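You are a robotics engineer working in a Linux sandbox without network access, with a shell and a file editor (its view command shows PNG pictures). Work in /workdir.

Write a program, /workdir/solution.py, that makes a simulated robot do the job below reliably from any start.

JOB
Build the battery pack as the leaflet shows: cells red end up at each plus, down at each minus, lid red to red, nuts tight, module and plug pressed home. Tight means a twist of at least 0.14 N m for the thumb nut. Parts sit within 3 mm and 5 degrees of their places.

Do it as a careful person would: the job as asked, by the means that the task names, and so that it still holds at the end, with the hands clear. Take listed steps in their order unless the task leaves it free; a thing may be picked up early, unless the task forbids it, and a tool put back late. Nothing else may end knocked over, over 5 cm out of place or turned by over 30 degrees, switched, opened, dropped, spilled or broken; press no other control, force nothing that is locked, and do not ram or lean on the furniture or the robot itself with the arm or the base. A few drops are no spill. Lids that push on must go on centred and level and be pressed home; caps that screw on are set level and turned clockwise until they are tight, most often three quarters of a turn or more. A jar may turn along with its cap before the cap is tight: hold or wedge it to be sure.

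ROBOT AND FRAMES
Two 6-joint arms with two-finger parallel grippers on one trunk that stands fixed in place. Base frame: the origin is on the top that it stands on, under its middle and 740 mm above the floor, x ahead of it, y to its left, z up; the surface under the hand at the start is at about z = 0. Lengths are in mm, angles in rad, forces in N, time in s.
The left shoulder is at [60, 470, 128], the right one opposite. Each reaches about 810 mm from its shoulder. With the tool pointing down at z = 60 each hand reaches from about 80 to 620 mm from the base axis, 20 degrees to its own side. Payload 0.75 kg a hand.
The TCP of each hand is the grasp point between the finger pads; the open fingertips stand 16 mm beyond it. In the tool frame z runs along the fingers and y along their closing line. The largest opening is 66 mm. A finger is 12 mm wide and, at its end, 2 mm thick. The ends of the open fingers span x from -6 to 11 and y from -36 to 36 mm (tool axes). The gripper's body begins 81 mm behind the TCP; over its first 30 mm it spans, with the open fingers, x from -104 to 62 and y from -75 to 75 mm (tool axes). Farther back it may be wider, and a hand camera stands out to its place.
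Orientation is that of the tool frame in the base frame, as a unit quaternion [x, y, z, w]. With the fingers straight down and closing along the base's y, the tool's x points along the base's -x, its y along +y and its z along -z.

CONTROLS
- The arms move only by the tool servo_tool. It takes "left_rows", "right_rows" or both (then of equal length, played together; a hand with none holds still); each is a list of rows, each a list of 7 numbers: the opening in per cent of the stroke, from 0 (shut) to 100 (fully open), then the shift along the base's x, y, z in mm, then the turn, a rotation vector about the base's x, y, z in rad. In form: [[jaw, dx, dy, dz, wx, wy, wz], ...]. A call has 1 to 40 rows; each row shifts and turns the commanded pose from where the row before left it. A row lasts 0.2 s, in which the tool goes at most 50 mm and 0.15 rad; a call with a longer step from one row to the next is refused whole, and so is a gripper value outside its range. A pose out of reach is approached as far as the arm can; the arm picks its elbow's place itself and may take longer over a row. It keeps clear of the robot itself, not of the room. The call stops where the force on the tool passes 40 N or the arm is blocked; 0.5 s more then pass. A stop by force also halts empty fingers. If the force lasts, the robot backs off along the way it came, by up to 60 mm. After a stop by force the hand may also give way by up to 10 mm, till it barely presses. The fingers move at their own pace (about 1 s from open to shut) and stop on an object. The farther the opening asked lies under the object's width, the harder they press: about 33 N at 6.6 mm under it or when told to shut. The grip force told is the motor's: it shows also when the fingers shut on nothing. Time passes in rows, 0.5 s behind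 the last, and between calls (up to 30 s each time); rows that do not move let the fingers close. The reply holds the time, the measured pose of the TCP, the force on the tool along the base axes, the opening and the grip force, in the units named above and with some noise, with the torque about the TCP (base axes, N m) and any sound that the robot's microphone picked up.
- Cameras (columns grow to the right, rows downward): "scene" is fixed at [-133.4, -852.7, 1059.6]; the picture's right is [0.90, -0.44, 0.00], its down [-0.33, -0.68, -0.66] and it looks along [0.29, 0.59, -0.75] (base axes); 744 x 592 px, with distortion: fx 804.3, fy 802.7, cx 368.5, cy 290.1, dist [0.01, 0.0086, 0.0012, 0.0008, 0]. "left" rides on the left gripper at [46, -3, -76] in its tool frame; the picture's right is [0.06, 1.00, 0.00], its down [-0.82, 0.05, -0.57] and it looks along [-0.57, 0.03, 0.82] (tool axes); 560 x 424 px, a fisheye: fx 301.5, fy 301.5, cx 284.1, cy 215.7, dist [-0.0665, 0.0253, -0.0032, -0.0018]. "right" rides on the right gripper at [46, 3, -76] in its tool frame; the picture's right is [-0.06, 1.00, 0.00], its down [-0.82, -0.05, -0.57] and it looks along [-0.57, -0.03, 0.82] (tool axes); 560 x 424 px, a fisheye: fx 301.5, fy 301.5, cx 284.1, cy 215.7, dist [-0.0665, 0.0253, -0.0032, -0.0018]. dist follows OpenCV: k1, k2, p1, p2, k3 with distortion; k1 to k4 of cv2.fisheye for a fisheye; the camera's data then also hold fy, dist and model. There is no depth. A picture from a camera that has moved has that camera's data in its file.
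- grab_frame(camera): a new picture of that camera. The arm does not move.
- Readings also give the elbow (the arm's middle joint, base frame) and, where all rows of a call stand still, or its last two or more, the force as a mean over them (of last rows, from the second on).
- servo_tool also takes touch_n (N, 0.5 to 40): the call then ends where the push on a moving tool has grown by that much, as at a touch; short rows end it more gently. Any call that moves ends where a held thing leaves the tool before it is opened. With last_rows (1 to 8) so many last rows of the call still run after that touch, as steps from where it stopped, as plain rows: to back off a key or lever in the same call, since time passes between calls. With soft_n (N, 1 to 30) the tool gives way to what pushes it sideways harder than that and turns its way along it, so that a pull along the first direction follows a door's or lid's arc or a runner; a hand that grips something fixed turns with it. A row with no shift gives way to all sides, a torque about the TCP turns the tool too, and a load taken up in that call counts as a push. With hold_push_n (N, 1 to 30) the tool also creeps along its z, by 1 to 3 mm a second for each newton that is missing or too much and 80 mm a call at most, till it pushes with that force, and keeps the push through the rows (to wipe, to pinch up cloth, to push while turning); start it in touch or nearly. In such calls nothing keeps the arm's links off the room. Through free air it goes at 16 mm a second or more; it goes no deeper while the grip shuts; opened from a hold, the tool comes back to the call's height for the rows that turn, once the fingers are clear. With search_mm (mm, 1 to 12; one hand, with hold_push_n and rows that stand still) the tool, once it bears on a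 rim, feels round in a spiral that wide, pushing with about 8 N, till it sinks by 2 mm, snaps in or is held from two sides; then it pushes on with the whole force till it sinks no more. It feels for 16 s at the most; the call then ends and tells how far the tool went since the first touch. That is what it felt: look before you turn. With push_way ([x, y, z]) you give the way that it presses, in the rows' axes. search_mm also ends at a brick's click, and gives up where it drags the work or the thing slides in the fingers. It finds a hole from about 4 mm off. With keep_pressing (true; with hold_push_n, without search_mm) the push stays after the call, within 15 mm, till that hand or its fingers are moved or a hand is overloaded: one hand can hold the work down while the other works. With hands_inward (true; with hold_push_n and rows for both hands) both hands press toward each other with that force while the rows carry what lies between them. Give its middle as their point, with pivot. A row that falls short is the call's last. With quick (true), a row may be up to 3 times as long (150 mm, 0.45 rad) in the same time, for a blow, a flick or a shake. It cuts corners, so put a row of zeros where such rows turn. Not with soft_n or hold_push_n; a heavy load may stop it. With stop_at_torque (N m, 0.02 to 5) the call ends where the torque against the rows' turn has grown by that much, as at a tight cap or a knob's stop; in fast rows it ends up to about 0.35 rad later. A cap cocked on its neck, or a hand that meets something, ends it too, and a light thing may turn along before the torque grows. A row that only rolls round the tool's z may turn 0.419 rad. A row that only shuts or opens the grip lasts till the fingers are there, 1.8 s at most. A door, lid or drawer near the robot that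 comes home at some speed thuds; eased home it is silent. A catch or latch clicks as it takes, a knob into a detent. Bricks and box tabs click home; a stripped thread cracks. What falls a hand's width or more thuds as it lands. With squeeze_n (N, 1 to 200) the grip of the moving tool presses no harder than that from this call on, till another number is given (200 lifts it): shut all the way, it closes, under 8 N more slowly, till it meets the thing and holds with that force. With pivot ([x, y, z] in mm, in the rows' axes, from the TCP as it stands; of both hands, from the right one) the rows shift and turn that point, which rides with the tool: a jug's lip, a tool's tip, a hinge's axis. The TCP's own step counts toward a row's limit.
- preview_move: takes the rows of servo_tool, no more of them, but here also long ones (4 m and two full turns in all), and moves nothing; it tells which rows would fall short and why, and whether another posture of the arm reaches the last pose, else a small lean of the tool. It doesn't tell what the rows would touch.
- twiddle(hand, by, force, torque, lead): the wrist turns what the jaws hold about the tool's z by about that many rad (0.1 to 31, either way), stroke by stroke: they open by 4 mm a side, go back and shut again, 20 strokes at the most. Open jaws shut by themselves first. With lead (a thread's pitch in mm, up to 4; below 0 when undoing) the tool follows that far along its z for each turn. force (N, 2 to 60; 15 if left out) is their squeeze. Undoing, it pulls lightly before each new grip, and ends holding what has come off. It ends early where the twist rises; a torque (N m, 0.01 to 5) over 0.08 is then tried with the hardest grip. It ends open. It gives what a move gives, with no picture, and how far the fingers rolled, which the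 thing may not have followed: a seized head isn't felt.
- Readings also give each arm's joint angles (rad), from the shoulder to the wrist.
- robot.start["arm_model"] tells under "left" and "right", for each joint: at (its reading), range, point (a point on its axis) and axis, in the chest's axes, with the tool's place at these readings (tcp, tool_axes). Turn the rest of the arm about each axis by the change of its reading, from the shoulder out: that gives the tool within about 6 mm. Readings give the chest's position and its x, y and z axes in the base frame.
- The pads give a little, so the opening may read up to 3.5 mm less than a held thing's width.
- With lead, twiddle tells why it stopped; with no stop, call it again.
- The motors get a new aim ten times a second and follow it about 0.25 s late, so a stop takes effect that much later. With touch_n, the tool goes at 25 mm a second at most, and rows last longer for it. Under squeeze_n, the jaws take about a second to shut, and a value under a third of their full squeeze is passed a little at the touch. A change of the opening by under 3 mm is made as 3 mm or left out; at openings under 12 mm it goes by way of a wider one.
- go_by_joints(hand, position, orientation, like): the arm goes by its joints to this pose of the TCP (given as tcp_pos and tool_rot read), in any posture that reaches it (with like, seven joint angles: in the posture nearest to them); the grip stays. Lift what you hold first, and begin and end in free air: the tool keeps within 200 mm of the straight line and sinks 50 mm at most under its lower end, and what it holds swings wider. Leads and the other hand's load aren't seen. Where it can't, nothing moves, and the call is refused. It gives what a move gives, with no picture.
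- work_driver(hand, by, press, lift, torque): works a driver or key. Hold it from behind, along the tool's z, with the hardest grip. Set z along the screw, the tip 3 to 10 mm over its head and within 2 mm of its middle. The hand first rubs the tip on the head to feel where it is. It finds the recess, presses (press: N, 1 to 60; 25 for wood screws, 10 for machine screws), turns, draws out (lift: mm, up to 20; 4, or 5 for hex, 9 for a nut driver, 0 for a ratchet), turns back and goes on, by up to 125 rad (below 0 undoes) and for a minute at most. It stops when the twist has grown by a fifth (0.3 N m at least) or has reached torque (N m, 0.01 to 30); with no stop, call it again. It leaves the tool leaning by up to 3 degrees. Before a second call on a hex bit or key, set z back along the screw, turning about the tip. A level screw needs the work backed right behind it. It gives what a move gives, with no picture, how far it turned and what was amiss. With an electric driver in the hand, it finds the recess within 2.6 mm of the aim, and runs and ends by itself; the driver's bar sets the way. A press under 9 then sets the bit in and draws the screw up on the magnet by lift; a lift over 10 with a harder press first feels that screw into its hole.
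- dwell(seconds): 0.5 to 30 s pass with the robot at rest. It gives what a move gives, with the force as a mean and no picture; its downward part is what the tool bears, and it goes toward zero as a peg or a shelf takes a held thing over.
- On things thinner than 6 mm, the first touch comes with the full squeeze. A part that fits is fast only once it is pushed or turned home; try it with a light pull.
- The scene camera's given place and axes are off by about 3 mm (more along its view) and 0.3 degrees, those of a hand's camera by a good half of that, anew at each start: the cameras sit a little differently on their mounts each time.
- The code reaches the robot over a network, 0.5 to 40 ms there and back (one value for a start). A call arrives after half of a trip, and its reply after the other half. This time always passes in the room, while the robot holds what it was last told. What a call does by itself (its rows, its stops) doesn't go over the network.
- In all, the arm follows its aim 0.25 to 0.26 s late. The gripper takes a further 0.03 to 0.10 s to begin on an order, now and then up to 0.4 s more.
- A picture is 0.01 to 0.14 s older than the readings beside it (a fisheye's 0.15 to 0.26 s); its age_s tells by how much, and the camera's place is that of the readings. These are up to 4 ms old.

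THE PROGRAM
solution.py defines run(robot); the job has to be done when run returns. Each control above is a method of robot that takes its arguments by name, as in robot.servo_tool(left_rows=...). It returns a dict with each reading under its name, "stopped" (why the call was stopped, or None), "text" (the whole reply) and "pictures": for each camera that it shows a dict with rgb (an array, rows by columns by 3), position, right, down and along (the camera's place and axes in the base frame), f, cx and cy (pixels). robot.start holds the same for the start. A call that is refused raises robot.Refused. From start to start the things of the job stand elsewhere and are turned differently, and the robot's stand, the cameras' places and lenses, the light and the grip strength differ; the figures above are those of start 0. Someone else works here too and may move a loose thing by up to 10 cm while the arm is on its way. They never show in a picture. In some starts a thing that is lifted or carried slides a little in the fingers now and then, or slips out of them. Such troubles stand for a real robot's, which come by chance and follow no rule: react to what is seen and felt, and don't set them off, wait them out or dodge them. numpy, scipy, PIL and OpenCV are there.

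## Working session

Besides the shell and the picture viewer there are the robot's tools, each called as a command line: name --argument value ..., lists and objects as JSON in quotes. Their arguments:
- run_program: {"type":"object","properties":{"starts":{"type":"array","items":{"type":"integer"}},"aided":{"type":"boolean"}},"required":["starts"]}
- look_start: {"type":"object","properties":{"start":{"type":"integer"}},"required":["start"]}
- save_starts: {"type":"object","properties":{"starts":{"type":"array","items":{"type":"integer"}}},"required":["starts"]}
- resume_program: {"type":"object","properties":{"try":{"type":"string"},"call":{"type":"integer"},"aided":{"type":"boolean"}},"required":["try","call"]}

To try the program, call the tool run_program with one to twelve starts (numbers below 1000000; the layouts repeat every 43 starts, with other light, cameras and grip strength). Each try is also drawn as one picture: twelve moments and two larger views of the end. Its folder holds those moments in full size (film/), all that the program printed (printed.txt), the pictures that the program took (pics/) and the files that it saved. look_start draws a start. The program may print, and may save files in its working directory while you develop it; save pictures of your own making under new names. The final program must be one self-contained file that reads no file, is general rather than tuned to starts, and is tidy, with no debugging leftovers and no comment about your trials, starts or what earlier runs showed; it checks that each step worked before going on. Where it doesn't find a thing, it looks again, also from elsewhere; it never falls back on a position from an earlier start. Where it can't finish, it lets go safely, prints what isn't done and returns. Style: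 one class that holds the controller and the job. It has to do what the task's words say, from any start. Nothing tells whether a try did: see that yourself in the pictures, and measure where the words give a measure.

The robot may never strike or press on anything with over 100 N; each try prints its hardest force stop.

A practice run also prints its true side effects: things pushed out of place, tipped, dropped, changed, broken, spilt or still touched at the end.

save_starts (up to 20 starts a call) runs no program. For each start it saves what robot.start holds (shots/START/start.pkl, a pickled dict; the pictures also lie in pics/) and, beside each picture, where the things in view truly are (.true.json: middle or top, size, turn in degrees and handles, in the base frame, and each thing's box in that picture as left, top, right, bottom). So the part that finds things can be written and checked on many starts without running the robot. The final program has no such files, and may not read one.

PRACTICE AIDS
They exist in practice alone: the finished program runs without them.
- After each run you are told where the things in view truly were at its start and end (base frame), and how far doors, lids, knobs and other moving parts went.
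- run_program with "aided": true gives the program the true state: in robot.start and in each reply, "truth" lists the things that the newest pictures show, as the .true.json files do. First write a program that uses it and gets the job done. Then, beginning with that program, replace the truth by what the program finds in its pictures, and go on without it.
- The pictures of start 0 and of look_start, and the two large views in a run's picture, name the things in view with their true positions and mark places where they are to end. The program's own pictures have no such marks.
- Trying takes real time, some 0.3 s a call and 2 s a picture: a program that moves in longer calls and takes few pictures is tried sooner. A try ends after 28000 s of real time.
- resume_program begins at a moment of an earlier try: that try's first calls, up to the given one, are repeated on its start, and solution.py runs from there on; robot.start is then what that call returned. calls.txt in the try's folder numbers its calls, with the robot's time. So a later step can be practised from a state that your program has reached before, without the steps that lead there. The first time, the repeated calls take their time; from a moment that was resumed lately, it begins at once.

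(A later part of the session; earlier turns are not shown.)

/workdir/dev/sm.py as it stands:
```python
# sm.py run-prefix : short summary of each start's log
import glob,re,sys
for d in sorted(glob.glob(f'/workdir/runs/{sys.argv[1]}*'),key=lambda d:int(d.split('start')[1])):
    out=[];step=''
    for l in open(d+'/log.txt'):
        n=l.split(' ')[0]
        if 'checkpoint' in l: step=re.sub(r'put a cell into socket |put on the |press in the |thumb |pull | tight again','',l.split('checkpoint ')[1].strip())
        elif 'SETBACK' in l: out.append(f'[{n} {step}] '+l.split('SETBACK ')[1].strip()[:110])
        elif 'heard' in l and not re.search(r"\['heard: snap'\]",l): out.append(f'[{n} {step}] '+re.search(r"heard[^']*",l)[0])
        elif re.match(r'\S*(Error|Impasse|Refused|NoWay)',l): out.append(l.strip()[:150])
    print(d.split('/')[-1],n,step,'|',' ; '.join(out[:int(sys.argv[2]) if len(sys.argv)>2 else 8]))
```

run_program --starts '[100,101,102,103,104,105,106,107,108,109,110,111]' --aided false

```text
start 100: the program ran to its end; ended at 1304 s after 677 calls; force stops 0; side effects: none; picture: runs/050_start100/film.png
truly, at the start (base frame, mm): cell cradle middle [213.0, 6.0, 45.0], turned -95.0 degrees; teal cell middle [199.0, 216.0, 38.0], turned -56.0 degrees; teal cell middle [144.0, 225.0, 38.0], turned -6.0 degrees; teal cell middle [187.0, 162.0, 38.0], turned 44.0 degrees; teal cell middle [166.0, 194.0, 38.0], turned 94.0 degrees; teal cell middle [358.0, 306.0, 9.0], turned 0.0 degrees; teal cell middle [220.0, 184.0, 38.0], turned -166.0 degrees; yellow cell spacer middle [116.0, -52.0, 6.0], turned -79.0 degrees; contact lid middle [176.0, -225.0, 10.0], turned 168.0 degrees; thumb nut middle [347.0, -74.0, 8.0],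 turned 1.0 degrees; thumb nut middle [319.0, -200.0, 8.0], turned -43.0 degrees; blue protection module middle [131.0, 320.0, 9.0], turned -141.0 degrees; orange link plug middle [396.0, -280.0, 6.0], turned 128.0 degrees; cell stand middle [182.0, 205.0, 10.0], turned -56.0 degrees; battery pack leaflet middle [548.0, 55.0, 133.0], turned -94.0 degrees
truly, at the end (base frame, mm): cell cradle middle [215.0, 3.0, 45.0], turned -97.0 degrees; teal cell middle [216.0, 14.0, 42.0], turned 151.0 degrees; teal cell middle [219.0, 35.0, 42.0], turned -47.0 degrees; teal cell middle [221.0, 57.0, 42.0], turned 48.0 degrees; teal cell middle [208.0, -52.0, 42.0], turned 68.0 degrees; teal cell middle [211.0, -30.0, 42.0], turned 11.0 degrees; teal cell middle [214.0, -8.0, 42.0], turned 138.0 degrees; yellow cell spacer middle [215.0, 3.0, 69.0], turned -97.0 degrees; contact lid middle [214.0, 3.0, 84.0], turned -97.0 degrees; thumb nut middle [205.0, -75.0, 93.0], turned -27.0 degrees; thumb nut middle [225.0, 81.0, 93.0], turned -70.0 degrees; blue protection module middle [217.0, 25.0, 95.0], turned -98.0 degrees; orange link plug middle [210.0, -32.0, 102.0], turned 82.0 degrees; cell stand middle [183.0, 205.0, 10.0], turned -56.0 degrees
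0 setbacks; real 1086 s

start 101: the program ran to its end; ended at 1374 s after 687 calls; force stops 0; side effects: none; picture: runs/050_start101/film.png
truly, at the start (base frame, mm): cell cradle middle [151.0, 105.0, 45.0], turned 84.0 degrees; teal cell middle [318.0, 250.0, 38.0], turned -81.0 degrees; teal cell middle [273.0, 281.0, 38.0], turned -31.0 degrees; teal cell middle [284.0, 206.0, 38.0], turned 19.0 degrees; teal cell middle [279.0, 244.0, 38.0], turned 69.0 degrees; teal cell middle [258.0, 438.0, 9.0], turned 167.0 degrees; teal cell middle [324.0, 212.0, 38.0], turned 169.0 degrees; yellow cell spacer middle [306.0, -201.0, 6.0], turned -106.0 degrees; contact lid middle [222.0, -146.0, 10.0], turned -98.0 degrees; thumb nut middle [319.0, 112.0, 8.0], turned 4.0 degrees; thumb nut middle [236.0, 39.0, 8.0], turned 105.0 degrees; blue protection module middle [188.0, 389.0, 9.0], turned -89.0 degrees; orange link plug middle [295.0, -67.0, 6.0], turned -143.0 degrees; cell stand middle [298.0, 247.0, 10.0], turned -81.0 degrees; battery pack leaflet middle [488.0, 124.0, 133.0], turned -96.0 degrees
truly, at the end (base frame, mm): cell cradle middle [153.0, 104.0, 45.0], turned 83.0 degrees; teal cell middle [152.0, 92.0, 42.0], turned 127.0 degrees; teal cell middle [161.0, 158.0, 42.0], turned -92.0 degrees; teal cell middle [146.0, 49.0, 42.0], turned 48.0 degrees; teal cell middle [155.0, 114.0, 42.0], turned 50.0 degrees; teal cell middle [157.0, 136.0, 42.0], turned 156.0 degrees; teal cell middle [149.0, 71.0, 42.0], turned 108.0 degrees; yellow cell spacer middle [154.0, 104.0, 69.0], turned -98.0 degrees; contact lid middle [153.0, 104.0, 84.0], turned 83.0 degrees; thumb nut middle [143.0, 25.0, 93.0], turned -57.0 degrees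; thumb nut middle [163.0, 182.0, 93.0], turned -68.0 degrees; blue protection module middle [151.0, 82.0, 95.0], turned 83.0 degrees; orange link plug middle [158.0, 139.0, 102.0], turned -97.0 degrees; cell stand middle [297.0, 248.0, 10.0], turned -81.0 degrees; battery pack leaflet middle [488.0, 124.0, 133.0], turned -96.0 degrees
2 setbacks; real 1132 s

start 102: the program ran to its end; ended at 1323 s after 670 calls; force stops 0; side effects: none; picture: runs/050_start102/film.png
truly, at the start (base frame, mm): cell cradle middle [239.0, 152.0, 45.0], turned -3.0 degrees; teal cell middle [351.0, 291.0, 38.0], turned -130.0 degrees; teal cell middle [345.0, 346.0, 38.0], turned -80.0 degrees; teal cell middle [177.0, 286.0, 9.0], turned 164.0 degrees; teal cell middle [320.0, 317.0, 38.0], turned 20.0 degrees; teal cell middle [375.0, 321.0, 38.0], turned 70.0 degrees; teal cell middle [327.0, 262.0, 38.0], turned 120.0 degrees; yellow cell spacer middle [185.0, -157.0, 6.0], turned -99.0 degrees; contact lid middle [270.0, 1.0, 10.0], turned -91.0 degrees; thumb nut middle [417.0, 133.0, 8.0], turned 79.0 degrees; thumb nut middle [385.0, -148.0, 8.0], turned -58.0 degrees; blue protection module middle [389.0, 439.0, 9.0], turned 117.0 degrees; orange link plug middle [331.0, -160.0, 6.0], turned -91.0 degrees; cell stand middle [336.0, 304.0, 10.0], turned -130.0 degrees; battery pack leaflet middle [549.0, 142.0, 133.0], turned -91.0 degrees
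truly, at the end (base frame, mm): cell cradle middle [239.0, 153.0, 45.0], turned -4.0 degrees; teal cell middle [228.0, 154.0, 42.0], turned -153.0 degrees; teal cell middle [250.0, 153.0, 42.0], turned -130.0 degrees; teal cell middle [272.0, 151.0, 42.0], turned -41.0 degrees; teal cell middle [294.0, 150.0, 42.0], turned 56.0 degrees; teal cell middle [184.0, 157.0, 42.0], turned 61.0 degrees; teal cell middle [206.0, 155.0, 42.0], turned 171.0 degrees; yellow cell spacer middle [239.0, 153.0, 69.0], turned 176.0 degrees; contact lid middle [239.0, 153.0, 84.0], turned -4.0 degrees; thumb nut middle [160.0, 159.0, 93.0], turned 120.0 degrees; thumb nut middle [318.0, 148.0, 93.0], turned -52.0 degrees; blue protection module middle [217.0, 154.0, 95.0], turned -3.0 degrees; orange link plug middle [275.0, 150.0, 102.0], turned 177.0 degrees; cell stand middle [336.0, 304.0, 10.0], turned -130.0 degrees; battery pack leaflet middle [549.0, 142.0, 133.0], turned -91.0 degrees
1 setbacks; real 1049 s

start 103: the program ran to its end; ended at 1324 s after 641 calls; force stops 0; side effects: none; picture: runs/050_start103/film.png
truly, at the start (base frame, mm): cell cradle middle [294.0, 89.0, 45.0], turned -90.0 degrees; teal cell middle [163.0, 245.0, 38.0], turned -89.0 degrees; teal cell middle [122.0, 282.0, 38.0], turned -39.0 degrees; teal cell middle [123.0, 206.0, 38.0], turned 11.0 degrees; teal cell middle [123.0, 244.0, 38.0], turned 61.0 degrees; teal cell middle [313.0, 348.0, 9.0], turned 99.0 degrees; teal cell middle [163.0, 207.0, 38.0], turned 161.0 degrees; yellow cell spacer middle [160.0, 43.0, 6.0], turned 130.0 degrees; contact lid middle [168.0, -142.0, 10.0], turned -101.0 degrees; thumb nut middle [309.0, -64.0, 8.0], turned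 -6.0 degrees; thumb nut middle [236.0, -98.0, 8.0], turned -136.0 degrees; blue protection module middle [231.0, 375.0, 9.0], turned -76.0 degrees; orange link plug middle [472.0, -105.0, 6.0], turned 154.0 degrees; battery pack leaflet middle [494.0, 174.0, 133.0], turned -89.0 degrees; cell stand middle [143.0, 244.0, 10.0], turned -89.0 degrees
truly, at the end (base frame, mm): cell cradle middle [293.0, 88.0, 45.0], turned -90.0 degrees; teal cell middle [293.0, 99.0, 42.0], turned 150.0 degrees; teal cell middle [293.0, 32.0, 42.0], turned -56.0 degrees; teal cell middle [293.0, 143.0, 42.0], turned 54.0 degrees; teal cell middle [293.0, 76.0, 42.0], turned 60.0 degrees; teal cell middle [293.0, 54.0, 42.0], turned 173.0 degrees; teal cell middle [293.0, 121.0, 42.0], turned 146.0 degrees; yellow cell spacer middle [293.0, 88.0, 69.0], turned 90.0 degrees; contact lid middle [293.0, 87.0, 84.0], turned -90.0 degrees; thumb nut middle [294.0, 167.0, 93.0], turned -166.0 degrees; thumb nut middle [293.0, 9.0, 93.0], turned 125.0 degrees; blue protection module middle [293.0, 109.0, 95.0], turned -91.0 degrees; orange link plug middle [293.0, 51.0, 102.0], turned 90.0 degrees; cell stand middle [143.0, 244.0, 10.0], turned -89.0 degrees; battery pack leaflet middle [494.0, 174.0, 133.0], turned -89.0 degrees
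2 setbacks; real 1032 s

start 104: the program ran to its end; ended at 1121 s after 554 calls; force stops 0; side effects: none; picture: runs/050_start104/film.png
truly, at the start (base frame, mm): cell cradle middle [198.0, 76.0, 45.0], turned 134.0 degrees; teal cell middle [154.0, 286.0, 38.0], turned -85.0 degrees; teal cell middle [111.0, 321.0, 38.0], turned -35.0 degrees; teal cell middle [117.0, 245.0, 38.0], turned 15.0 degrees; teal cell middle [114.0, 283.0, 38.0], turned 65.0 degrees; teal cell middle [237.0, 301.0, 9.0], turned -138.0 degrees; teal cell middle [157.0, 248.0, 38.0], turned 165.0 degrees; yellow cell spacer middle [146.0, -144.0, 6.0], turned -117.0 degrees; contact lid middle [266.0, -138.0, 10.0], turned -89.0 degrees; thumb nut middle [326.0, -45.0, 8.0], turned -143.0 degrees; thumb nut middle [327.0, -155.0, 8.0], turned -19.0 degrees; blue protection module middle [257.0, 476.0, 9.0], turned 120.0 degrees; orange link plug middle [264.0, -282.0, 6.0], turned -105.0 degrees; battery pack leaflet middle [511.0, 70.0, 133.0], turned -86.0 degrees; cell stand middle [134.0, 284.0, 10.0], turned -85.0 degrees
truly, at the end (base frame, mm): cell cradle middle [198.0, 76.0, 45.0], turned 134.0 degrees; yellow cell spacer middle [198.0, 77.0, 69.0], turned 134.0 degrees; contact lid middle [198.0, 76.0, 84.0], turned 134.0 degrees; thumb nut middle [143.0, 133.0, 93.0], turned -7.0 degrees; thumb nut middle [253.0, 20.0, 93.0], turned -44.0 degrees; blue protection module middle [213.0, 61.0, 95.0], turned 134.0 degrees; orange link plug middle [173.0, 102.0, 102.0], turned 135.0 degrees; cell stand middle [134.0, 283.0, 10.0], turned -85.0 degrees
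0 setbacks; real 888 s

start 105: the program ran to its end; ended at 1273 s after 651 calls; force stops 0; side effects: none; picture: runs/050_start105/film.png
truly, at the start (base frame, mm): cell cradle middle [169.0, 44.0, 45.0], turned 171.0 degrees; teal cell middle [178.0, 288.0, 38.0], turned -65.0 degrees; teal cell middle [126.0, 306.0, 38.0], turned -15.0 degrees; teal cell middle [158.0, 237.0, 38.0], turned 35.0 degrees; teal cell middle [142.0, 271.0, 38.0], turned 85.0 degrees; teal cell middle [322.0, 373.0, 9.0], turned 10.0 degrees; teal cell middle [194.0, 254.0, 38.0], turned -175.0 degrees; yellow cell spacer middle [149.0, -102.0, 6.0], turned 173.0 degrees; contact lid middle [315.0, -146.0, 10.0], turned -87.0 degrees; thumb nut middle [321.0, 20.0, 8.0], turned 111.0 degrees; thumb nut middle [366.0, -38.0, 8.0], turned -106.0 degrees; blue protection module middle [207.0, 425.0, 9.0], turned 42.0 degrees; orange link plug middle [297.0, -270.0, 6.0], turned -159.0 degrees; battery pack leaflet middle [539.0, -4.0, 133.0], turned -93.0 degrees; cell stand middle [160.0, 280.0, 10.0], turned -65.0 degrees
truly, at the end (base frame, mm): cell cradle middle [170.0, 46.0, 45.0], turned 168.0 degrees; teal cell middle [180.0, 44.0, 42.0], turned -146.0 degrees; teal cell middle [116.0, 57.0, 42.0], turned 39.0 degrees; teal cell middle [224.0, 35.0, 42.0], turned 135.0 degrees; teal cell middle [159.0, 49.0, 42.0], turned 139.0 degrees; teal cell middle [137.0, 53.0, 42.0], turned -116.0 degrees; teal cell middle [202.0, 40.0, 42.0], turned -136.0 degrees; yellow cell spacer middle [170.0, 47.0, 69.0], turned 168.0 degrees; contact lid middle [170.0, 46.0, 84.0], turned 169.0 degrees; thumb nut middle [93.0, 62.0, 93.0], turned -15.0 degrees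; thumb nut middle [247.0, 30.0, 93.0], turned -163.0 degrees; blue protection module middle [191.0, 42.0, 95.0], turned 168.0 degrees; orange link plug middle [135.0, 54.0, 102.0], turned -11.0 degrees; cell stand middle [160.0, 280.0, 10.0], turned -65.0 degrees
0 setbacks; real 997 s

start 106: the program ran to its end; ended at 1368 s after 696 calls; force stops 0; side effects: none; picture: runs/050_start106/film.png
truly, at the start (base frame, mm): cell cradle middle [335.0, -77.0, 45.0], turned -95.0 degrees; teal cell middle [181.0, 151.0, 38.0], turned -54.0 degrees; teal cell middle [126.0, 158.0, 38.0], turned -4.0 degrees; teal cell middle [171.0, 97.0, 38.0], turned 46.0 degrees; teal cell middle [149.0, 128.0, 38.0], turned 96.0 degrees; teal cell middle [318.0, 165.0, 9.0], turned 0.0 degrees; teal cell middle [203.0, 121.0, 38.0], turned -164.0 degrees; yellow cell spacer middle [105.0, -166.0, 6.0], turned 32.0 degrees; contact lid middle [261.0, -382.0, 10.0], turned 118.0 degrees; thumb nut middle [259.0, -133.0, 8.0], turned 117.0 degrees; thumb nut middle [399.0, -322.0, 8.0], turned 116.0 degrees; blue protection module middle [236.0, 301.0, 9.0], turned -79.0 degrees; orange link plug middle [379.0, -391.0, 6.0], turned -121.0 degrees; battery pack leaflet middle [536.0, -10.0, 133.0], turned -82.0 degrees; cell stand middle [165.0, 140.0, 10.0], turned -54.0 degrees
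truly, at the end (base frame, mm): cell cradle middle [312.0, -83.0, 45.0], turned -93.0 degrees; teal cell middle [312.0, -72.0, 42.0], turned -48.0 degrees; teal cell middle [313.0, -50.0, 42.0], turned -42.0 degrees; teal cell middle [314.0, -28.0, 42.0], turned 52.0 degrees; teal cell middle [311.0, -94.0, 42.0], turned 98.0 degrees; teal cell middle [310.0, -116.0, 42.0], turned -103.0 degrees; teal cell middle [310.0, -138.0, 42.0], turned 6.0 degrees; yellow cell spacer middle [312.0, -83.0, 69.0], turned 87.0 degrees; contact lid middle [313.0, -83.0, 84.0], turned -93.0 degrees; thumb nut middle [309.0, -162.0, 93.0], turned -82.0 degrees; thumb nut middle [316.0, -4.0, 93.0], turned -56.0 degrees; blue protection module middle [314.0, -61.0, 95.0], turned -93.0 degrees; orange link plug middle [311.0, -120.0, 102.0], turned 87.0 degrees; cell stand middle [164.0, 137.0, 10.0], turned -54.0 degrees
1 setbacks; real 1079 s

start 107: the program ran to its end; ended at 1426 s after 701 calls; force stops 0; side effects: none; picture: runs/050_start107/film.png
truly, at the start (base frame, mm): cell cradle middle [299.0, 63.0, 45.0], turned 159.0 degrees; teal cell middle [207.0, 226.0, 38.0], turned -113.0 degrees; teal cell middle [185.0, 276.0, 38.0], turned -63.0 degrees; teal cell middle [155.0, 207.0, 38.0], turned -13.0 degrees; teal cell middle [170.0, 242.0, 38.0], turned 37.0 degrees; teal cell middle [310.0, 260.0, 9.0], turned -53.0 degrees; teal cell middle [192.0, 191.0, 38.0], turned 137.0 degrees; yellow cell spacer middle [95.0, 7.0, 6.0], turned -101.0 degrees; contact lid middle [185.0, -131.0, 10.0], turned -87.0 degrees; thumb nut middle [271.0, -171.0, 8.0], turned 92.0 degrees; thumb nut middle [369.0, -113.0, 8.0], turned -42.0 degrees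; blue protection module middle [290.0, 374.0, 9.0], turned -18.0 degrees; orange link plug middle [440.0, -201.0, 6.0], turned -79.0 degrees; battery pack leaflet middle [537.0, 96.0, 133.0], turned -95.0 degrees; cell stand middle [188.0, 234.0, 10.0], turned -113.0 degrees
truly, at the end (base frame, mm): cell cradle middle [301.0, 66.0, 45.0], turned 160.0 degrees; teal cell middle [353.0, 48.0, 42.0], turned -155.0 degrees; teal cell middle [250.0, 85.0, 42.0], turned -30.0 degrees; teal cell middle [312.0, 62.0, 42.0], turned 125.0 degrees; teal cell middle [292.0, 70.0, 42.0], turned 130.0 degrees; teal cell middle [270.0, 78.0, 42.0], turned 173.0 degrees; teal cell middle [333.0, 55.0, 42.0], turned -175.0 degrees; yellow cell spacer middle [302.0, 67.0, 69.0], turned 160.0 degrees; contact lid middle [302.0, 66.0, 84.0], turned 160.0 degrees; thumb nut middle [376.0, 39.0, 93.0], turned 97.0 degrees; thumb nut middle [227.0, 93.0, 93.0], turned -58.0 degrees; blue protection module middle [322.0, 59.0, 95.0], turned 160.0 degrees; orange link plug middle [268.0, 79.0, 102.0], turned 160.0 degrees; cell stand middle [188.0, 233.0, 10.0], turned -113.0 degrees
1 setbacks; real 1144 s

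start 108: the program did not end by itself; ended at 19515 s after 20319 calls; force stops 0; side effects: pack nut is still touched; picture: runs/050_start108/film.png
truly, at the start (base frame, mm): cell cradle middle [164.0, 37.0, 45.0], turned -18.0 degrees; teal cell middle [272.0, 302.0, 38.0], turned -96.0 degrees; teal cell middle [236.0, 344.0, 38.0], turned -46.0 degrees; teal cell middle [228.0, 268.0, 38.0], turned 4.0 degrees; teal cell middle [232.0, 306.0, 38.0], turned 54.0 degrees; teal cell middle [276.0, 339.0, 38.0], turned 104.0 degrees; teal cell middle [268.0, 264.0, 38.0], turned 154.0 degrees; yellow cell spacer middle [83.0, -119.0, 6.0], turned -164.0 degrees; contact lid middle [280.0, -175.0, 10.0], turned -92.0 degrees; thumb nut middle [339.0, -107.0, 8.0], turned -144.0 degrees; thumb nut middle [381.0, -37.0, 8.0], turned 57.0 degrees; blue protection module middle [364.0, 445.0, 9.0], turned -85.0 degrees; orange link plug middle [394.0, -229.0, 6.0], turned 53.0 degrees; battery pack leaflet middle [534.0, 124.0, 133.0], turned -83.0 degrees; cell stand middle [252.0, 304.0, 10.0], turned -96.0 degrees
truly, at the end (base frame, mm): cell cradle middle [163.0, 37.0, 45.0], turned -17.0 degrees; teal cell middle [153.0, 40.0, 43.0], turned -167.0 degrees; teal cell middle [216.0, 20.0, 43.0], turned -27.0 degrees; teal cell middle [195.0, 27.0, 43.0], turned 128.0 degrees; teal cell middle [174.0, 33.0, 43.0], turned 132.0 degrees; teal cell middle [111.0, 53.0, 43.0], turned 47.0 degrees; teal cell middle [131.0, 46.0, 43.0], turned -172.0 degrees; yellow cell spacer middle [163.0, 37.0, 69.0], turned -17.0 degrees; contact lid middle [162.0, 37.0, 85.0], turned -17.0 degrees; thumb nut middle [88.0, 60.0, 93.0], turned 83.0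 degrees; thumb nut middle [381.0, -37.0, 8.0], turned 57.0 degrees; blue protection module middle [364.0, 445.0, 9.0], turned -85.0 degrees; orange link plug middle [394.0, -229.0, 6.0], turned 53.0 degrees; cell stand middle [252.0, 303.0, 10.0], turned -96.0 degrees; battery pack leaflet middle [534.0, 124.0, 133.0], turned -83.0 degrees

start 109: the program ran to its end; ended at 1452 s after 731 calls; force stops 0; side effects: none; picture: runs/050_start109/film.png
truly, at the start (base frame, mm): cell cradle middle [247.0, 23.0, 45.0], turned 90.0 degrees; teal cell middle [280.0, 215.0, 38.0], turned -90.0 degrees; teal cell middle [240.0, 253.0, 38.0], turned -40.0 degrees; teal cell middle [94.0, 28.0, 9.0], turned -172.0 degrees; teal cell middle [240.0, 215.0, 38.0], turned 60.0 degrees; teal cell middle [350.0, 284.0, 9.0], turned -127.0 degrees; teal cell middle [280.0, 177.0, 38.0], turned 160.0 degrees; yellow cell spacer middle [154.0, -180.0, 6.0], turned -110.0 degrees; contact lid middle [328.0, -202.0, 10.0], turned -92.0 degrees; thumb nut middle [370.0, -46.0, 8.0], turned -43.0 degrees; thumb nut middle [384.0, -198.0, 8.0], turned -43.0 degrees; blue protection module middle [124.0, 256.0, 9.0], turned 168.0 degrees; orange link plug middle [425.0, -298.0, 6.0], turned 71.0 degrees; cell stand middle [260.0, 215.0, 10.0], turned -90.0 degrees; battery pack leaflet middle [523.0, 108.0, 133.0], turned -93.0 degrees
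truly, at the end (base frame, mm): cell cradle middle [248.0, 23.0, 45.0], turned 89.0 degrees; teal cell middle [248.0, -33.0, 42.0], turned 134.0 degrees; teal cell middle [249.0, 78.0, 42.0], turned -86.0 degrees; teal cell middle [249.0, 56.0, 42.0], turned 178.0 degrees; teal cell middle [248.0, 33.0, 42.0], turned 59.0 degrees; teal cell middle [248.0, 11.0, 42.0], turned 45.0 degrees; teal cell middle [248.0, -10.0, 42.0], turned 115.0 degrees; yellow cell spacer middle [249.0, 23.0, 69.0], turned -91.0 degrees; contact lid middle [249.0, 23.0, 84.0], turned 90.0 degrees; thumb nut middle [249.0, 102.0, 93.0], turned -152.0 degrees; thumb nut middle [247.0, -56.0, 93.0], turned -45.0 degrees; blue protection module middle [248.0, 1.0, 95.0], turned 90.0 degrees; orange link plug middle [249.0, 60.0, 102.0], turned -91.0 degrees; cell stand middle [260.0, 215.0, 10.0], turned -90.0 degrees; battery pack leaflet middle [523.0, 108.0, 133.0], turned -93.0 degrees
4 setbacks; real 1188 s

start 110: the program ran to its end; ended at 1560 s after 827 calls; force stops 0; side effects: none; picture: runs/050_start110/film.png
truly, at the start (base frame, mm): cell cradle middle [289.0, -16.0, 45.0], turned -85.0 degrees; teal cell middle [347.0, 150.0, 9.0], turned 174.0 degrees; teal cell middle [234.0, 260.0, 38.0], turned -49.0 degrees; teal cell middle [222.0, 185.0, 38.0], turned 1.0 degrees; teal cell middle [228.0, 223.0, 38.0], turned 51.0 degrees; teal cell middle [325.0, 266.0, 9.0], turned 27.0 degrees; teal cell middle [261.0, 179.0, 38.0], turned 151.0 degrees; yellow cell spacer middle [138.0, -36.0, 6.0], turned -90.0 degrees; contact lid middle [267.0, -269.0, 10.0], turned -116.0 degrees; thumb nut middle [397.0, -179.0, 8.0], turned -127.0 degrees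; thumb nut middle [353.0, -188.0, 8.0], turned -101.0 degrees; blue protection module middle [194.0, 389.0, 9.0], turned 37.0 degrees; orange link plug middle [362.0, -294.0, 6.0], turned 176.0 degrees; battery pack leaflet middle [516.0, 106.0, 133.0], turned -81.0 degrees; cell stand middle [248.0, 220.0, 10.0], turned -99.0 degrees
truly, at the end (base frame, mm): cell cradle middle [293.0, -15.0, 45.0], turned -88.0 degrees; teal cell middle [292.0, -4.0, 42.0], turned -160.0 degrees; teal cell middle [295.0, -70.0, 42.0], turned -83.0 degrees; teal cell middle [290.0, 40.0, 42.0], turned 59.0 degrees; teal cell middle [293.0, -26.0, 42.0], turned 61.0 degrees; teal cell middle [294.0, -48.0, 42.0], turned 171.0 degrees; teal cell middle [291.0, 18.0, 42.0], turned 117.0 degrees; yellow cell spacer middle [292.0, -15.0, 69.0], turned -88.0 degrees; contact lid middle [293.0, -14.0, 84.0], turned -87.0 degrees; thumb nut middle [289.0, 64.0, 93.0], turned -94.0 degrees; thumb nut middle [296.0, -94.0, 93.0], turned -129.0 degrees; blue protection module middle [292.0, 8.0, 95.0], turned -88.0 degrees; orange link plug middle [294.0, -50.0, 102.0], turned 92.0 degrees; cell stand middle [248.0, 219.0, 10.0], turned -99.0 degrees; battery pack leaflet middle [516.0, 106.0, 133.0], turned -81.0 degrees
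0 setbacks; real 1285 s

start 111: the program ran to its end; ended at 1380 s after 714 calls; force stops 0; side effects: none; picture: runs/050_start111/film.png
truly, at the start (base frame, mm): cell cradle middle [256.0, 32.0, 45.0], turned -107.0 degrees; teal cell middle [191.0, 212.0, 38.0], turned -97.0 degrees; teal cell middle [155.0, 255.0, 38.0], turned -47.0 degrees; teal cell middle [147.0, 179.0, 38.0], turned 3.0 degrees; teal cell middle [151.0, 217.0, 38.0], turned 53.0 degrees; teal cell middle [360.0, 323.0, 9.0], turned 67.0 degrees; teal cell middle [186.0, 175.0, 38.0], turned 153.0 degrees; yellow cell spacer middle [141.0, -41.0, 6.0], turned -95.0 degrees; contact lid middle [242.0, -209.0, 10.0], turned -96.0 degrees; thumb nut middle [379.0, 16.0, 8.0], turned 91.0 degrees; thumb nut middle [335.0, -138.0, 8.0], turned -81.0 degrees; blue protection module middle [375.0, 389.0, 9.0], turned 83.0 degrees; orange link plug middle [341.0, -206.0, 6.0], turned -87.0 degrees; battery pack leaflet middle [519.0, 40.0, 133.0], turned -91.0 degrees; cell stand middle [171.0, 215.0, 10.0], turned -97.0 degrees
truly, at the end (base frame, mm): cell cradle middle [256.0, 30.0, 45.0], turned -108.0 degrees; teal cell middle [260.0, 40.0, 42.0], turned 132.0 degrees; teal cell middle [239.0, -22.0, 42.0], turned -89.0 degrees; teal cell middle [274.0, 82.0, 42.0], turned 37.0 degrees; teal cell middle [253.0, 19.0, 42.0], turned 41.0 degrees; teal cell middle [246.0, -2.0, 42.0], turned 159.0 degrees; teal cell middle [267.0, 61.0, 42.0], turned 111.0 degrees; yellow cell spacer middle [256.0, 30.0, 69.0], turned 71.0 degrees; contact lid middle [256.0, 30.0, 84.0], turned -108.0 degrees; thumb nut middle [281.0, 105.0, 93.0], turned 67.0 degrees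; thumb nut middle [231.0, -45.0, 93.0], turned -136.0 degrees; blue protection module middle [263.0, 52.0, 95.0], turned -108.0 degrees; orange link plug middle [245.0, -4.0, 102.0], turned 72.0 degrees; cell stand middle [171.0, 214.0, 10.0], turned -96.0 degrees
1 setbacks; real 1091 s
```

```bash
cd /workdir/dev; python sm.py 050 6 | cut -c1-600; d=../runs/050_start108; ls $d | wc -l; du -sh $d; grep -n checkpoint $d/log.txt | tail -5; n=$(grep -n checkpoint $d/log.txt | tail -1 | cut -d: -f1); sed -n "$n,+150p" $d/log.txt | cut -c1-170; tail -20 $d/log.txt | cut -c1-170
```

```text
050_start100 676 end | 
050_start101 686 end | [378 set on nut 2] the nut is not where it was ; [397 set on nut 2] heard: thud ; [397 set on nut 2] the left arm was stopped: stopped in row 12 (left hand): the held thing left the tool; the commanded pose is n
050_start102 669 end | [159 5] the cell doesn't go into its place
050_start103 640 end | [396 set on nut 2] the right arm was stopped: stopped in row 8 (right hand): the held thing left the tool; the commanded pose is  ; [409 tighten nut 2] the nut is not where it was
050_start104 553 end | 
050_start105 650 end | 
050_start106 693 end | [351 set on nut 1] row 3 steps farther than a row can; nothing moved
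050_start107 700 end | [227 lid] the lid is not where it was
050_start108 20319 tighten nut 1 | 
050_start109 730 end | [427 set on nut 2] the nut is not where it was ; [667 plug] the plug sits askew in the fingers ; [674 plug] the plug sits askew in the fingers ; [679 plug] the plug sits askew in the fingers
050_start110 826 end | 
050_start111 713 end | [274 spacer] the spacer is not where it was
191
285M	../runs/050_start108
306:231 == checkpoint put on the lid
337:255 == checkpoint set on thumb nut 1
343:258 == checkpoint set on thumb nut 1
349:260 == checkpoint set on thumb nut 1
383:285 == checkpoint tighten thumb nut 1
285 == checkpoint tighten thumb nut 1
289    fit r 0.7mm 0.57deg cr0:0.88 sp8:0.81 li9:0.63 nu11:0.53 0.4s
289   seen cr0 0.88 0.93 8863
289   seen nu11 0.53 0.86 1691
292    fit r 0.1mm 0.12deg cr0:0.88 sp8:0.76 li9:0.55 nu11:0.56 0.3s
292   seen cr0 0.88 0.91 8487
292   seen nu11 0.56 0.74 2654
294   nudge [ 0.1 -0.2  0.3] F [ 0. -4. -2.] w 32.0
295   set_jaw F [ 1. -1.  1.] w 19.1
296   roll 4.92 T 0.07 F [-0. -4.  0.] w 19.1 []
299    fit r 0.1mm 0.06deg cr0:0.89 sp8:0.87 li9:0.53 nu11:0.61 0.2s
299   seen cr0 0.89 0.92 9677
299   seen nu11 0.61 0.80 2478
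301   nudge [ 0.1 -0.4  0.6] F [0. 7. 0.] w 32.0
302   set_jaw F [0. 4. 0.] w 19.4
303   roll 5.05 T 0.05 F [-0. -3.  0.] w 19.4 []
306    fit r 0.3mm 0.11deg cr0:0.81 sp8:0.77 li9:0.50 nu11:0.52 0.4s
306   seen cr0 0.81 0.92 6692
306   seen nu11 0.52 0.68 2435
308   nudge [0.3 0.3 0.6] F [0. 6. 1.] w 32.4
309   set_jaw F [1. 5. 3.] w 19.1
310   roll 4.85 T 0.08 F [ 0. -5. -0.] w 19.1 []
313    fit r 0.2mm 0.09deg cr0:0.89 sp8:0.85 li9:0.48 nu11:0.59 0.2s
313   seen cr0 0.89 0.91 10113
313   seen nu11 0.59 0.84 2368
315   nudge [-0.   0.2  4.6] F [ 0. -6. -0.] w 32.0
316   nudge [0.1 1.6 1.8] F [0. 1. 2.] w 32.0
317   nudge [-0.1 -0.4 -1.9] F [1. 3. 1.] w 32.0
318   nudge [ 0.1 -0.6  1. ] F [-0. -6. -1.] w 32.0
319   set_jaw F [ 0. -7.  1.] w 19.4
320   roll 5.06 T 0.03 F [0. 3. 8.] w 19.4 []
323    fit r 0.3mm 0.14deg cr0:0.80 sp8:0.71 li9:0.50 nu11:0.53 0.6s
323   seen cr0 0.80 0.91 6444
323   seen nu11 0.53 0.62 2542
325   nudge [-0.3  0.1  0.6] F [0. 2. 1.] w 32.4
326   set_jaw F [0. 0. 3.] w 19.4
327   roll 4.83 T 0.05 F [0. 0. 8.] w 19.1 []
330    fit r 0.1mm 0.10deg cr0:0.90 sp8:0.89 li9:0.49 nu11:0.59 0.3s
330   seen cr0 0.90 0.93 10775
330   seen nu11 0.59 0.84 2591
332   nudge [-0.4 -0.1 -0.5] F [0. 3. 0.] w 32.0
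333   set_jaw F [-0.  2.  0.] w 19.4
334   roll 5.09 T 0.04 F [-1. -1.  6.] w 19.4 []
337    fit r 0.4mm 0.11deg cr0:0.87 sp8:0.86 li9:0.49 nu11:0.61 0.4s
337   seen cr0 0.87 0.90 9160
337   seen nu11 0.61 0.81 2708
339   nudge [0.3 0.3 0.1] F [-1.  1. -0.] w 32.4
340   set_jaw F [0. 4. 2.] w 19.1
341   roll 3.50 T 0.08 F [ 0. -5.  4.] w 18.7 []
344    fit r 0.2mm 0.10deg cr0:0.91 sp8:0.85 li9:0.47 nu11:0.64 0.3s
344   seen cr0 0.91 0.93 11490
344   seen nu11 0.64 0.82 2561
346   nudge [-0.2  0.4  0.7] F [-0.  3.  0.] w 32.0
347   set_jaw F [1. 4. 2.] w 19.1
348   roll 0.20 T 0.06 F [0. 2. 8.] w 19.1 []
349   roll 0.20 T 0.04 F [1. 2. 9.] w 19.1 []
350   roll 0.20 T 0.07 F [0. 2. 8.] w 19.1 []
351   roll 0.20 T 0.09 F [1. 0. 8.] w 19.1 []
352   roll 0.20 T 0.05 F [0. 0. 8.] w 19.1 []
353   roll 0.20 T 0.08 F [0. 2. 8.] w 19.1 []
354   roll 0.20 T 0.03 F [-0.  1.  8.] w 19.1 []
355   roll 0.20 T 0.05 F [0. 2. 6.] w 19.1 []
356   roll 0.20 T 0.05 F [1. 1. 7.] w 19.1 []
357   roll 0.20 T 0.01 F [1. 2. 7.] w 19.1 []
358   roll 0.20 T 0.05 F [0. 1. 7.] w 19.1 []
359   roll 0.20 T 0.06 F [0. 1. 6.] w 19.1 []
360   roll 0.20 T 0.04 F [0. 1. 6.] w 19.1 []
361   roll 0.20 T 0.02 F [-0.  1.  7.] w 19.1 []
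362   roll 0.20 T 0.05 F [0. 1. 8.] w 19.1 []
363   roll 0.20 T 0.01 F [0. 0. 6.] w 19.1 []
364   roll 0.20 T 0.06 F [0. 1. 7.] w 19.1 []
365   roll 0.20 T 0.08 F [1. 1. 7.] w 19.1 []
366   roll 0.20 T 0.03 F [0. 1. 7.] w 19.1 []
367   roll 0.20 T 0.02 F [1. 1. 6.] w 19.1 []
368   roll 0.20 T 0.04 F [1. 1. 6.] w 19.1 []
369   roll 0.20 T 0.05 F [-0.  1.  6.] w 19.1 []
370   roll 0.20 T 0.08 F [2. 1. 6.] w 19.1 []
371   roll 0.20 T 0.04 F [0. 1. 6.] w 19.1 []
372   roll 0.20 T 0.08 F [1. 0. 6.] w 19.1 []
373   roll 0.20 T 0.05 F [0. 0. 6.] w 19.1 []
374   roll 0.20 T 0.01 F [0. 0. 6.] w 19.1 []
375   roll 0.20 T 0.02 F [-0.  0.  5.] w 19.1 []
376   roll 0.20 T 0.03 F [0. 0. 5.] w 19.1 []
377   roll 0.20 T 0.04 F [-0.  0.  6.] w 19.1 []
378   roll 0.20 T 0.04 F [0. 0. 5.] w 19.1 []
379   roll 0.20 T 0.07 F [1. 0. 6.] w 19.1 []
380   roll 0.20 T 0.03 F [-1. -0.  6.] w 19.1 []
381   roll 0.20 T 0.03 F [ 0. -1.  5.] w 19.1 []
382   roll 0.20 T 0.06 F [-1. -0.  6.] w 19.1 []
383   roll 0.20 T 0.05 F [1. 0. 6.] w 19.1 []
384   roll 0.20 T 0.03 F [0. 0. 6.] w 19.1 []
385   roll 0.20 T 0.01 F [ 1. -1.  7.] w 19.1 []
386   roll 0.20 T 0.03 F [0. 0. 5.] w 19.1 []
387   roll 0.20 T 0.00 F [-0.  0.  6.] w 19.1 []
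388   roll 0.20 T 0.07 F [0. 0. 5.] w 19.1 []
389   roll 0.20 T 0.01 F [ 1. -0.  5.] w 19.1 []
390   roll 0.20 T 0.07 F [-1. -1.  5.] w 19.1 []
391   roll 0.20 T 0.02 F [0. 0. 6.] w 19.1 []
392   roll 0.20 T 0.03 F [-0. -0.  4.] w 19.1 []
393   roll 0.20 T 0.05 F [-0. -0.  6.] w 19.1 []
394   roll 0.20 T -0.01 F [0. 0. 5.] w 19.1 []
395   roll 0.20 T 0.02 F [1. 1. 5.] w 19.1 []
396   roll 0.20 T 0.02 F [ 0. -1.  5.] w 19.1 []
397   roll 0.20 T 0.07 F [ 1. -1.  5.] w 19.1 []
398   roll 0.20 T 0.05 F [1. 0. 5.] w 19.1 []
399   roll 0.20 T 0.03 F [ 0. -1.  5.] w 19.1 []
400   roll 0.20 T 0.03 F [-0. -0.  5.] w 19.1 []
401   roll 0.20 T 0.04 F [ 0. -0.  5.] w 19.1 []
402   roll 0.20 T 0.05 F [ 0. -1.  5.] w 19.1 []
403   roll 0.20 T 0.06 F [ 1. -0.  5.] w 19.1 []
404   roll 0.20 T 0.04 F [1. 0. 6.] w 19.1 []
405   roll 0.20 T 0.02 F [0. 0. 5.] w 19.1 []
406   roll 0.20 T 0.02 F [-0. -0.  6.] w 19.1 []
407   roll 0.20 T 0.05 F [-0. -0.  5.] w 19.1 []
408   roll 0.20 T 0.02 F [ 1. -0.  5.] w 19.1 []
409   roll 0.20 T 0.05 F [ 0. -1.  5.] w 19.1 []
410   roll 0.20 T 0.01 F [-0.  0.  5.] w 19.1 []
411   roll 0.20 T 0.01 F [ 0. -0.  5.] w 19.1 []
412   roll 0.20 T 0.05 F [ 1. -0.  5.] w 19.1 []
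413   roll 0.20 T 0.05 F [ 0. -0.  5.] w 19.1 []
414   roll 0.20 T 0.03 F [ 1. -1.  5.] w 19.1 []
415   roll 0.20 T 0.00 F [-0. -1.  5.] w 19.1 []
416   roll 0.20 T 0.04 F [ 0. -1.  5.] w 19.1 []
417   roll 0.20 T 0.02 F [ 0. -2.  5.] w 19.1 []
418   roll 0.20 T 0.02 F [ 0. -0.  5.] w 19.1 []
419   roll 0.20 T 0.02 F [-0. -0.  5.] w 19.1 []
420   roll 0.20 T 0.01 F [ 1. -0.  4.] w 19.1 []
421   roll 0.20 T 0.04 F [ 1. -1.  5.] w 19.1 []
422   roll 0.20 T 0.03 F [ 1. -0.  6.] w 19.1 []
423   roll 0.20 T 0.02 F [ 1. -0.  5.] w 19.1 []
424   roll 0.20 T 0.03 F [ 1. -2.  6.] w 19.1 []
425   roll 0.20 T 0.05 F [-0. -1.  5.] w 19.1 []
426   roll 0.20 T 0.03 F [-0. -0.  4.] w 19.1 []
427   roll 0.20 T 0.06 F [ 0. -0.  5.] w 19.1 []
428   roll 0.20 T 0.05 F [ 0. -1.  5.] w 19.1 []
429   roll 0.20 T 0.04 F [-0. -1.  5.] w 19.1 []
430   roll 0.20 T 0.02 F [ 1. -1.  5.] w 19.1 []
431   roll 0.20 T 0.03 F [ 0. -0.  4.] w 19.1 []
432   roll 0.20 T 0.03 F [1. 0. 5.] w 19.1 []
433   roll 0.20 T 0.06 F [ 0. -0.  6.] w 19.1 []
434   roll 0.20 T 0.00 F [-0. -0.  5.] w 19.1 []
435   roll 0.20 T 0.00 F [-0. -1.  4.] w 19.1 []
436   roll 0.20 T 0.04 F [ 1. -0.  4.] w 19.1 []
437   roll 0.20 T 0.01 F [ 0. -1.  4.] w 19.1 []
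438   roll 0.20 T 0.00 F [ 0. -0.  5.] w 19.1 []
439   roll 0.20 T 0.03 F [0. 0. 4.] w 19.1 []
440   roll 0.20 T 0.04 F [ 0. -0.  5.] w 19.1 []
441   roll 0.20 T 0.04 F [-0. -0.  5.] w 19.1 []
442   roll 0.20 T 0.03 F [-0. -0.  4.] w 19.1 []
443   roll 0.20 T 0.01 F [1. 1. 5.] w 19.1 []
444   roll 0.20 T 0.03 F [ 0. -0.  5.] w 19.1 []
20300   roll 0.20 T -0.00 F [ 0. -1.  0.] w 19.1 []
20301   roll 0.20 T 0.01 F [ 1. -1.  2.] w 19.1 []
20302   roll 0.20 T 0.03 F [-0.  0.  1.] w 19.1 []
20303   roll 0.20 T 0.02 F [-0. -0.  1.] w 19.1 []
20304   roll 0.20 T 0.01 F [-0.  0.  1.] w 19.1 []
20305   roll 0.20 T -0.01 F [-0. -0.  2.] w 19.1 []
20306   roll 0.20 T -0.03 F [0. 0. 1.] w 19.1 []
20307   roll 0.20 T -0.02 F [ 0. -1.  1.] w 19.1 []
20308   roll 0.20 T 0.00 F [0. 1. 1.] w 19.1 []
20309   roll 0.20 T 0.03 F [ 0. -0.  1.] w 19.1 []
20310   roll 0.20 T -0.01 F [0. 0. 1.] w 19.1 []
20311   roll 0.20 T -0.01 F [-0. -0.  1.] w 19.1 []
20312   roll 0.20 T 0.03 F [ 0. -0.  0.] w 19.1 []
20313   roll 0.20 T -0.06 F [-0.  0.  1.] w 19.1 []
20314   roll 0.20 T -0.01 F [0. 0. 2.] w 19.1 []
20315   roll 0.20 T 0.01 F [-0. -0.  2.] w 19.1 []
20316   roll 0.20 T -0.01 F [ 0. -0.  2.] w 19.1 []
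20317   roll 0.20 T 0.01 F [-1.  0.  1.] w 19.1 []
20318   roll 0.20 T -0.01 F [ 0. -1.  2.] w 19.1 []
20319   roll 0.20 T -0.01 F [0. 0. 2.] w 19.1 []
```

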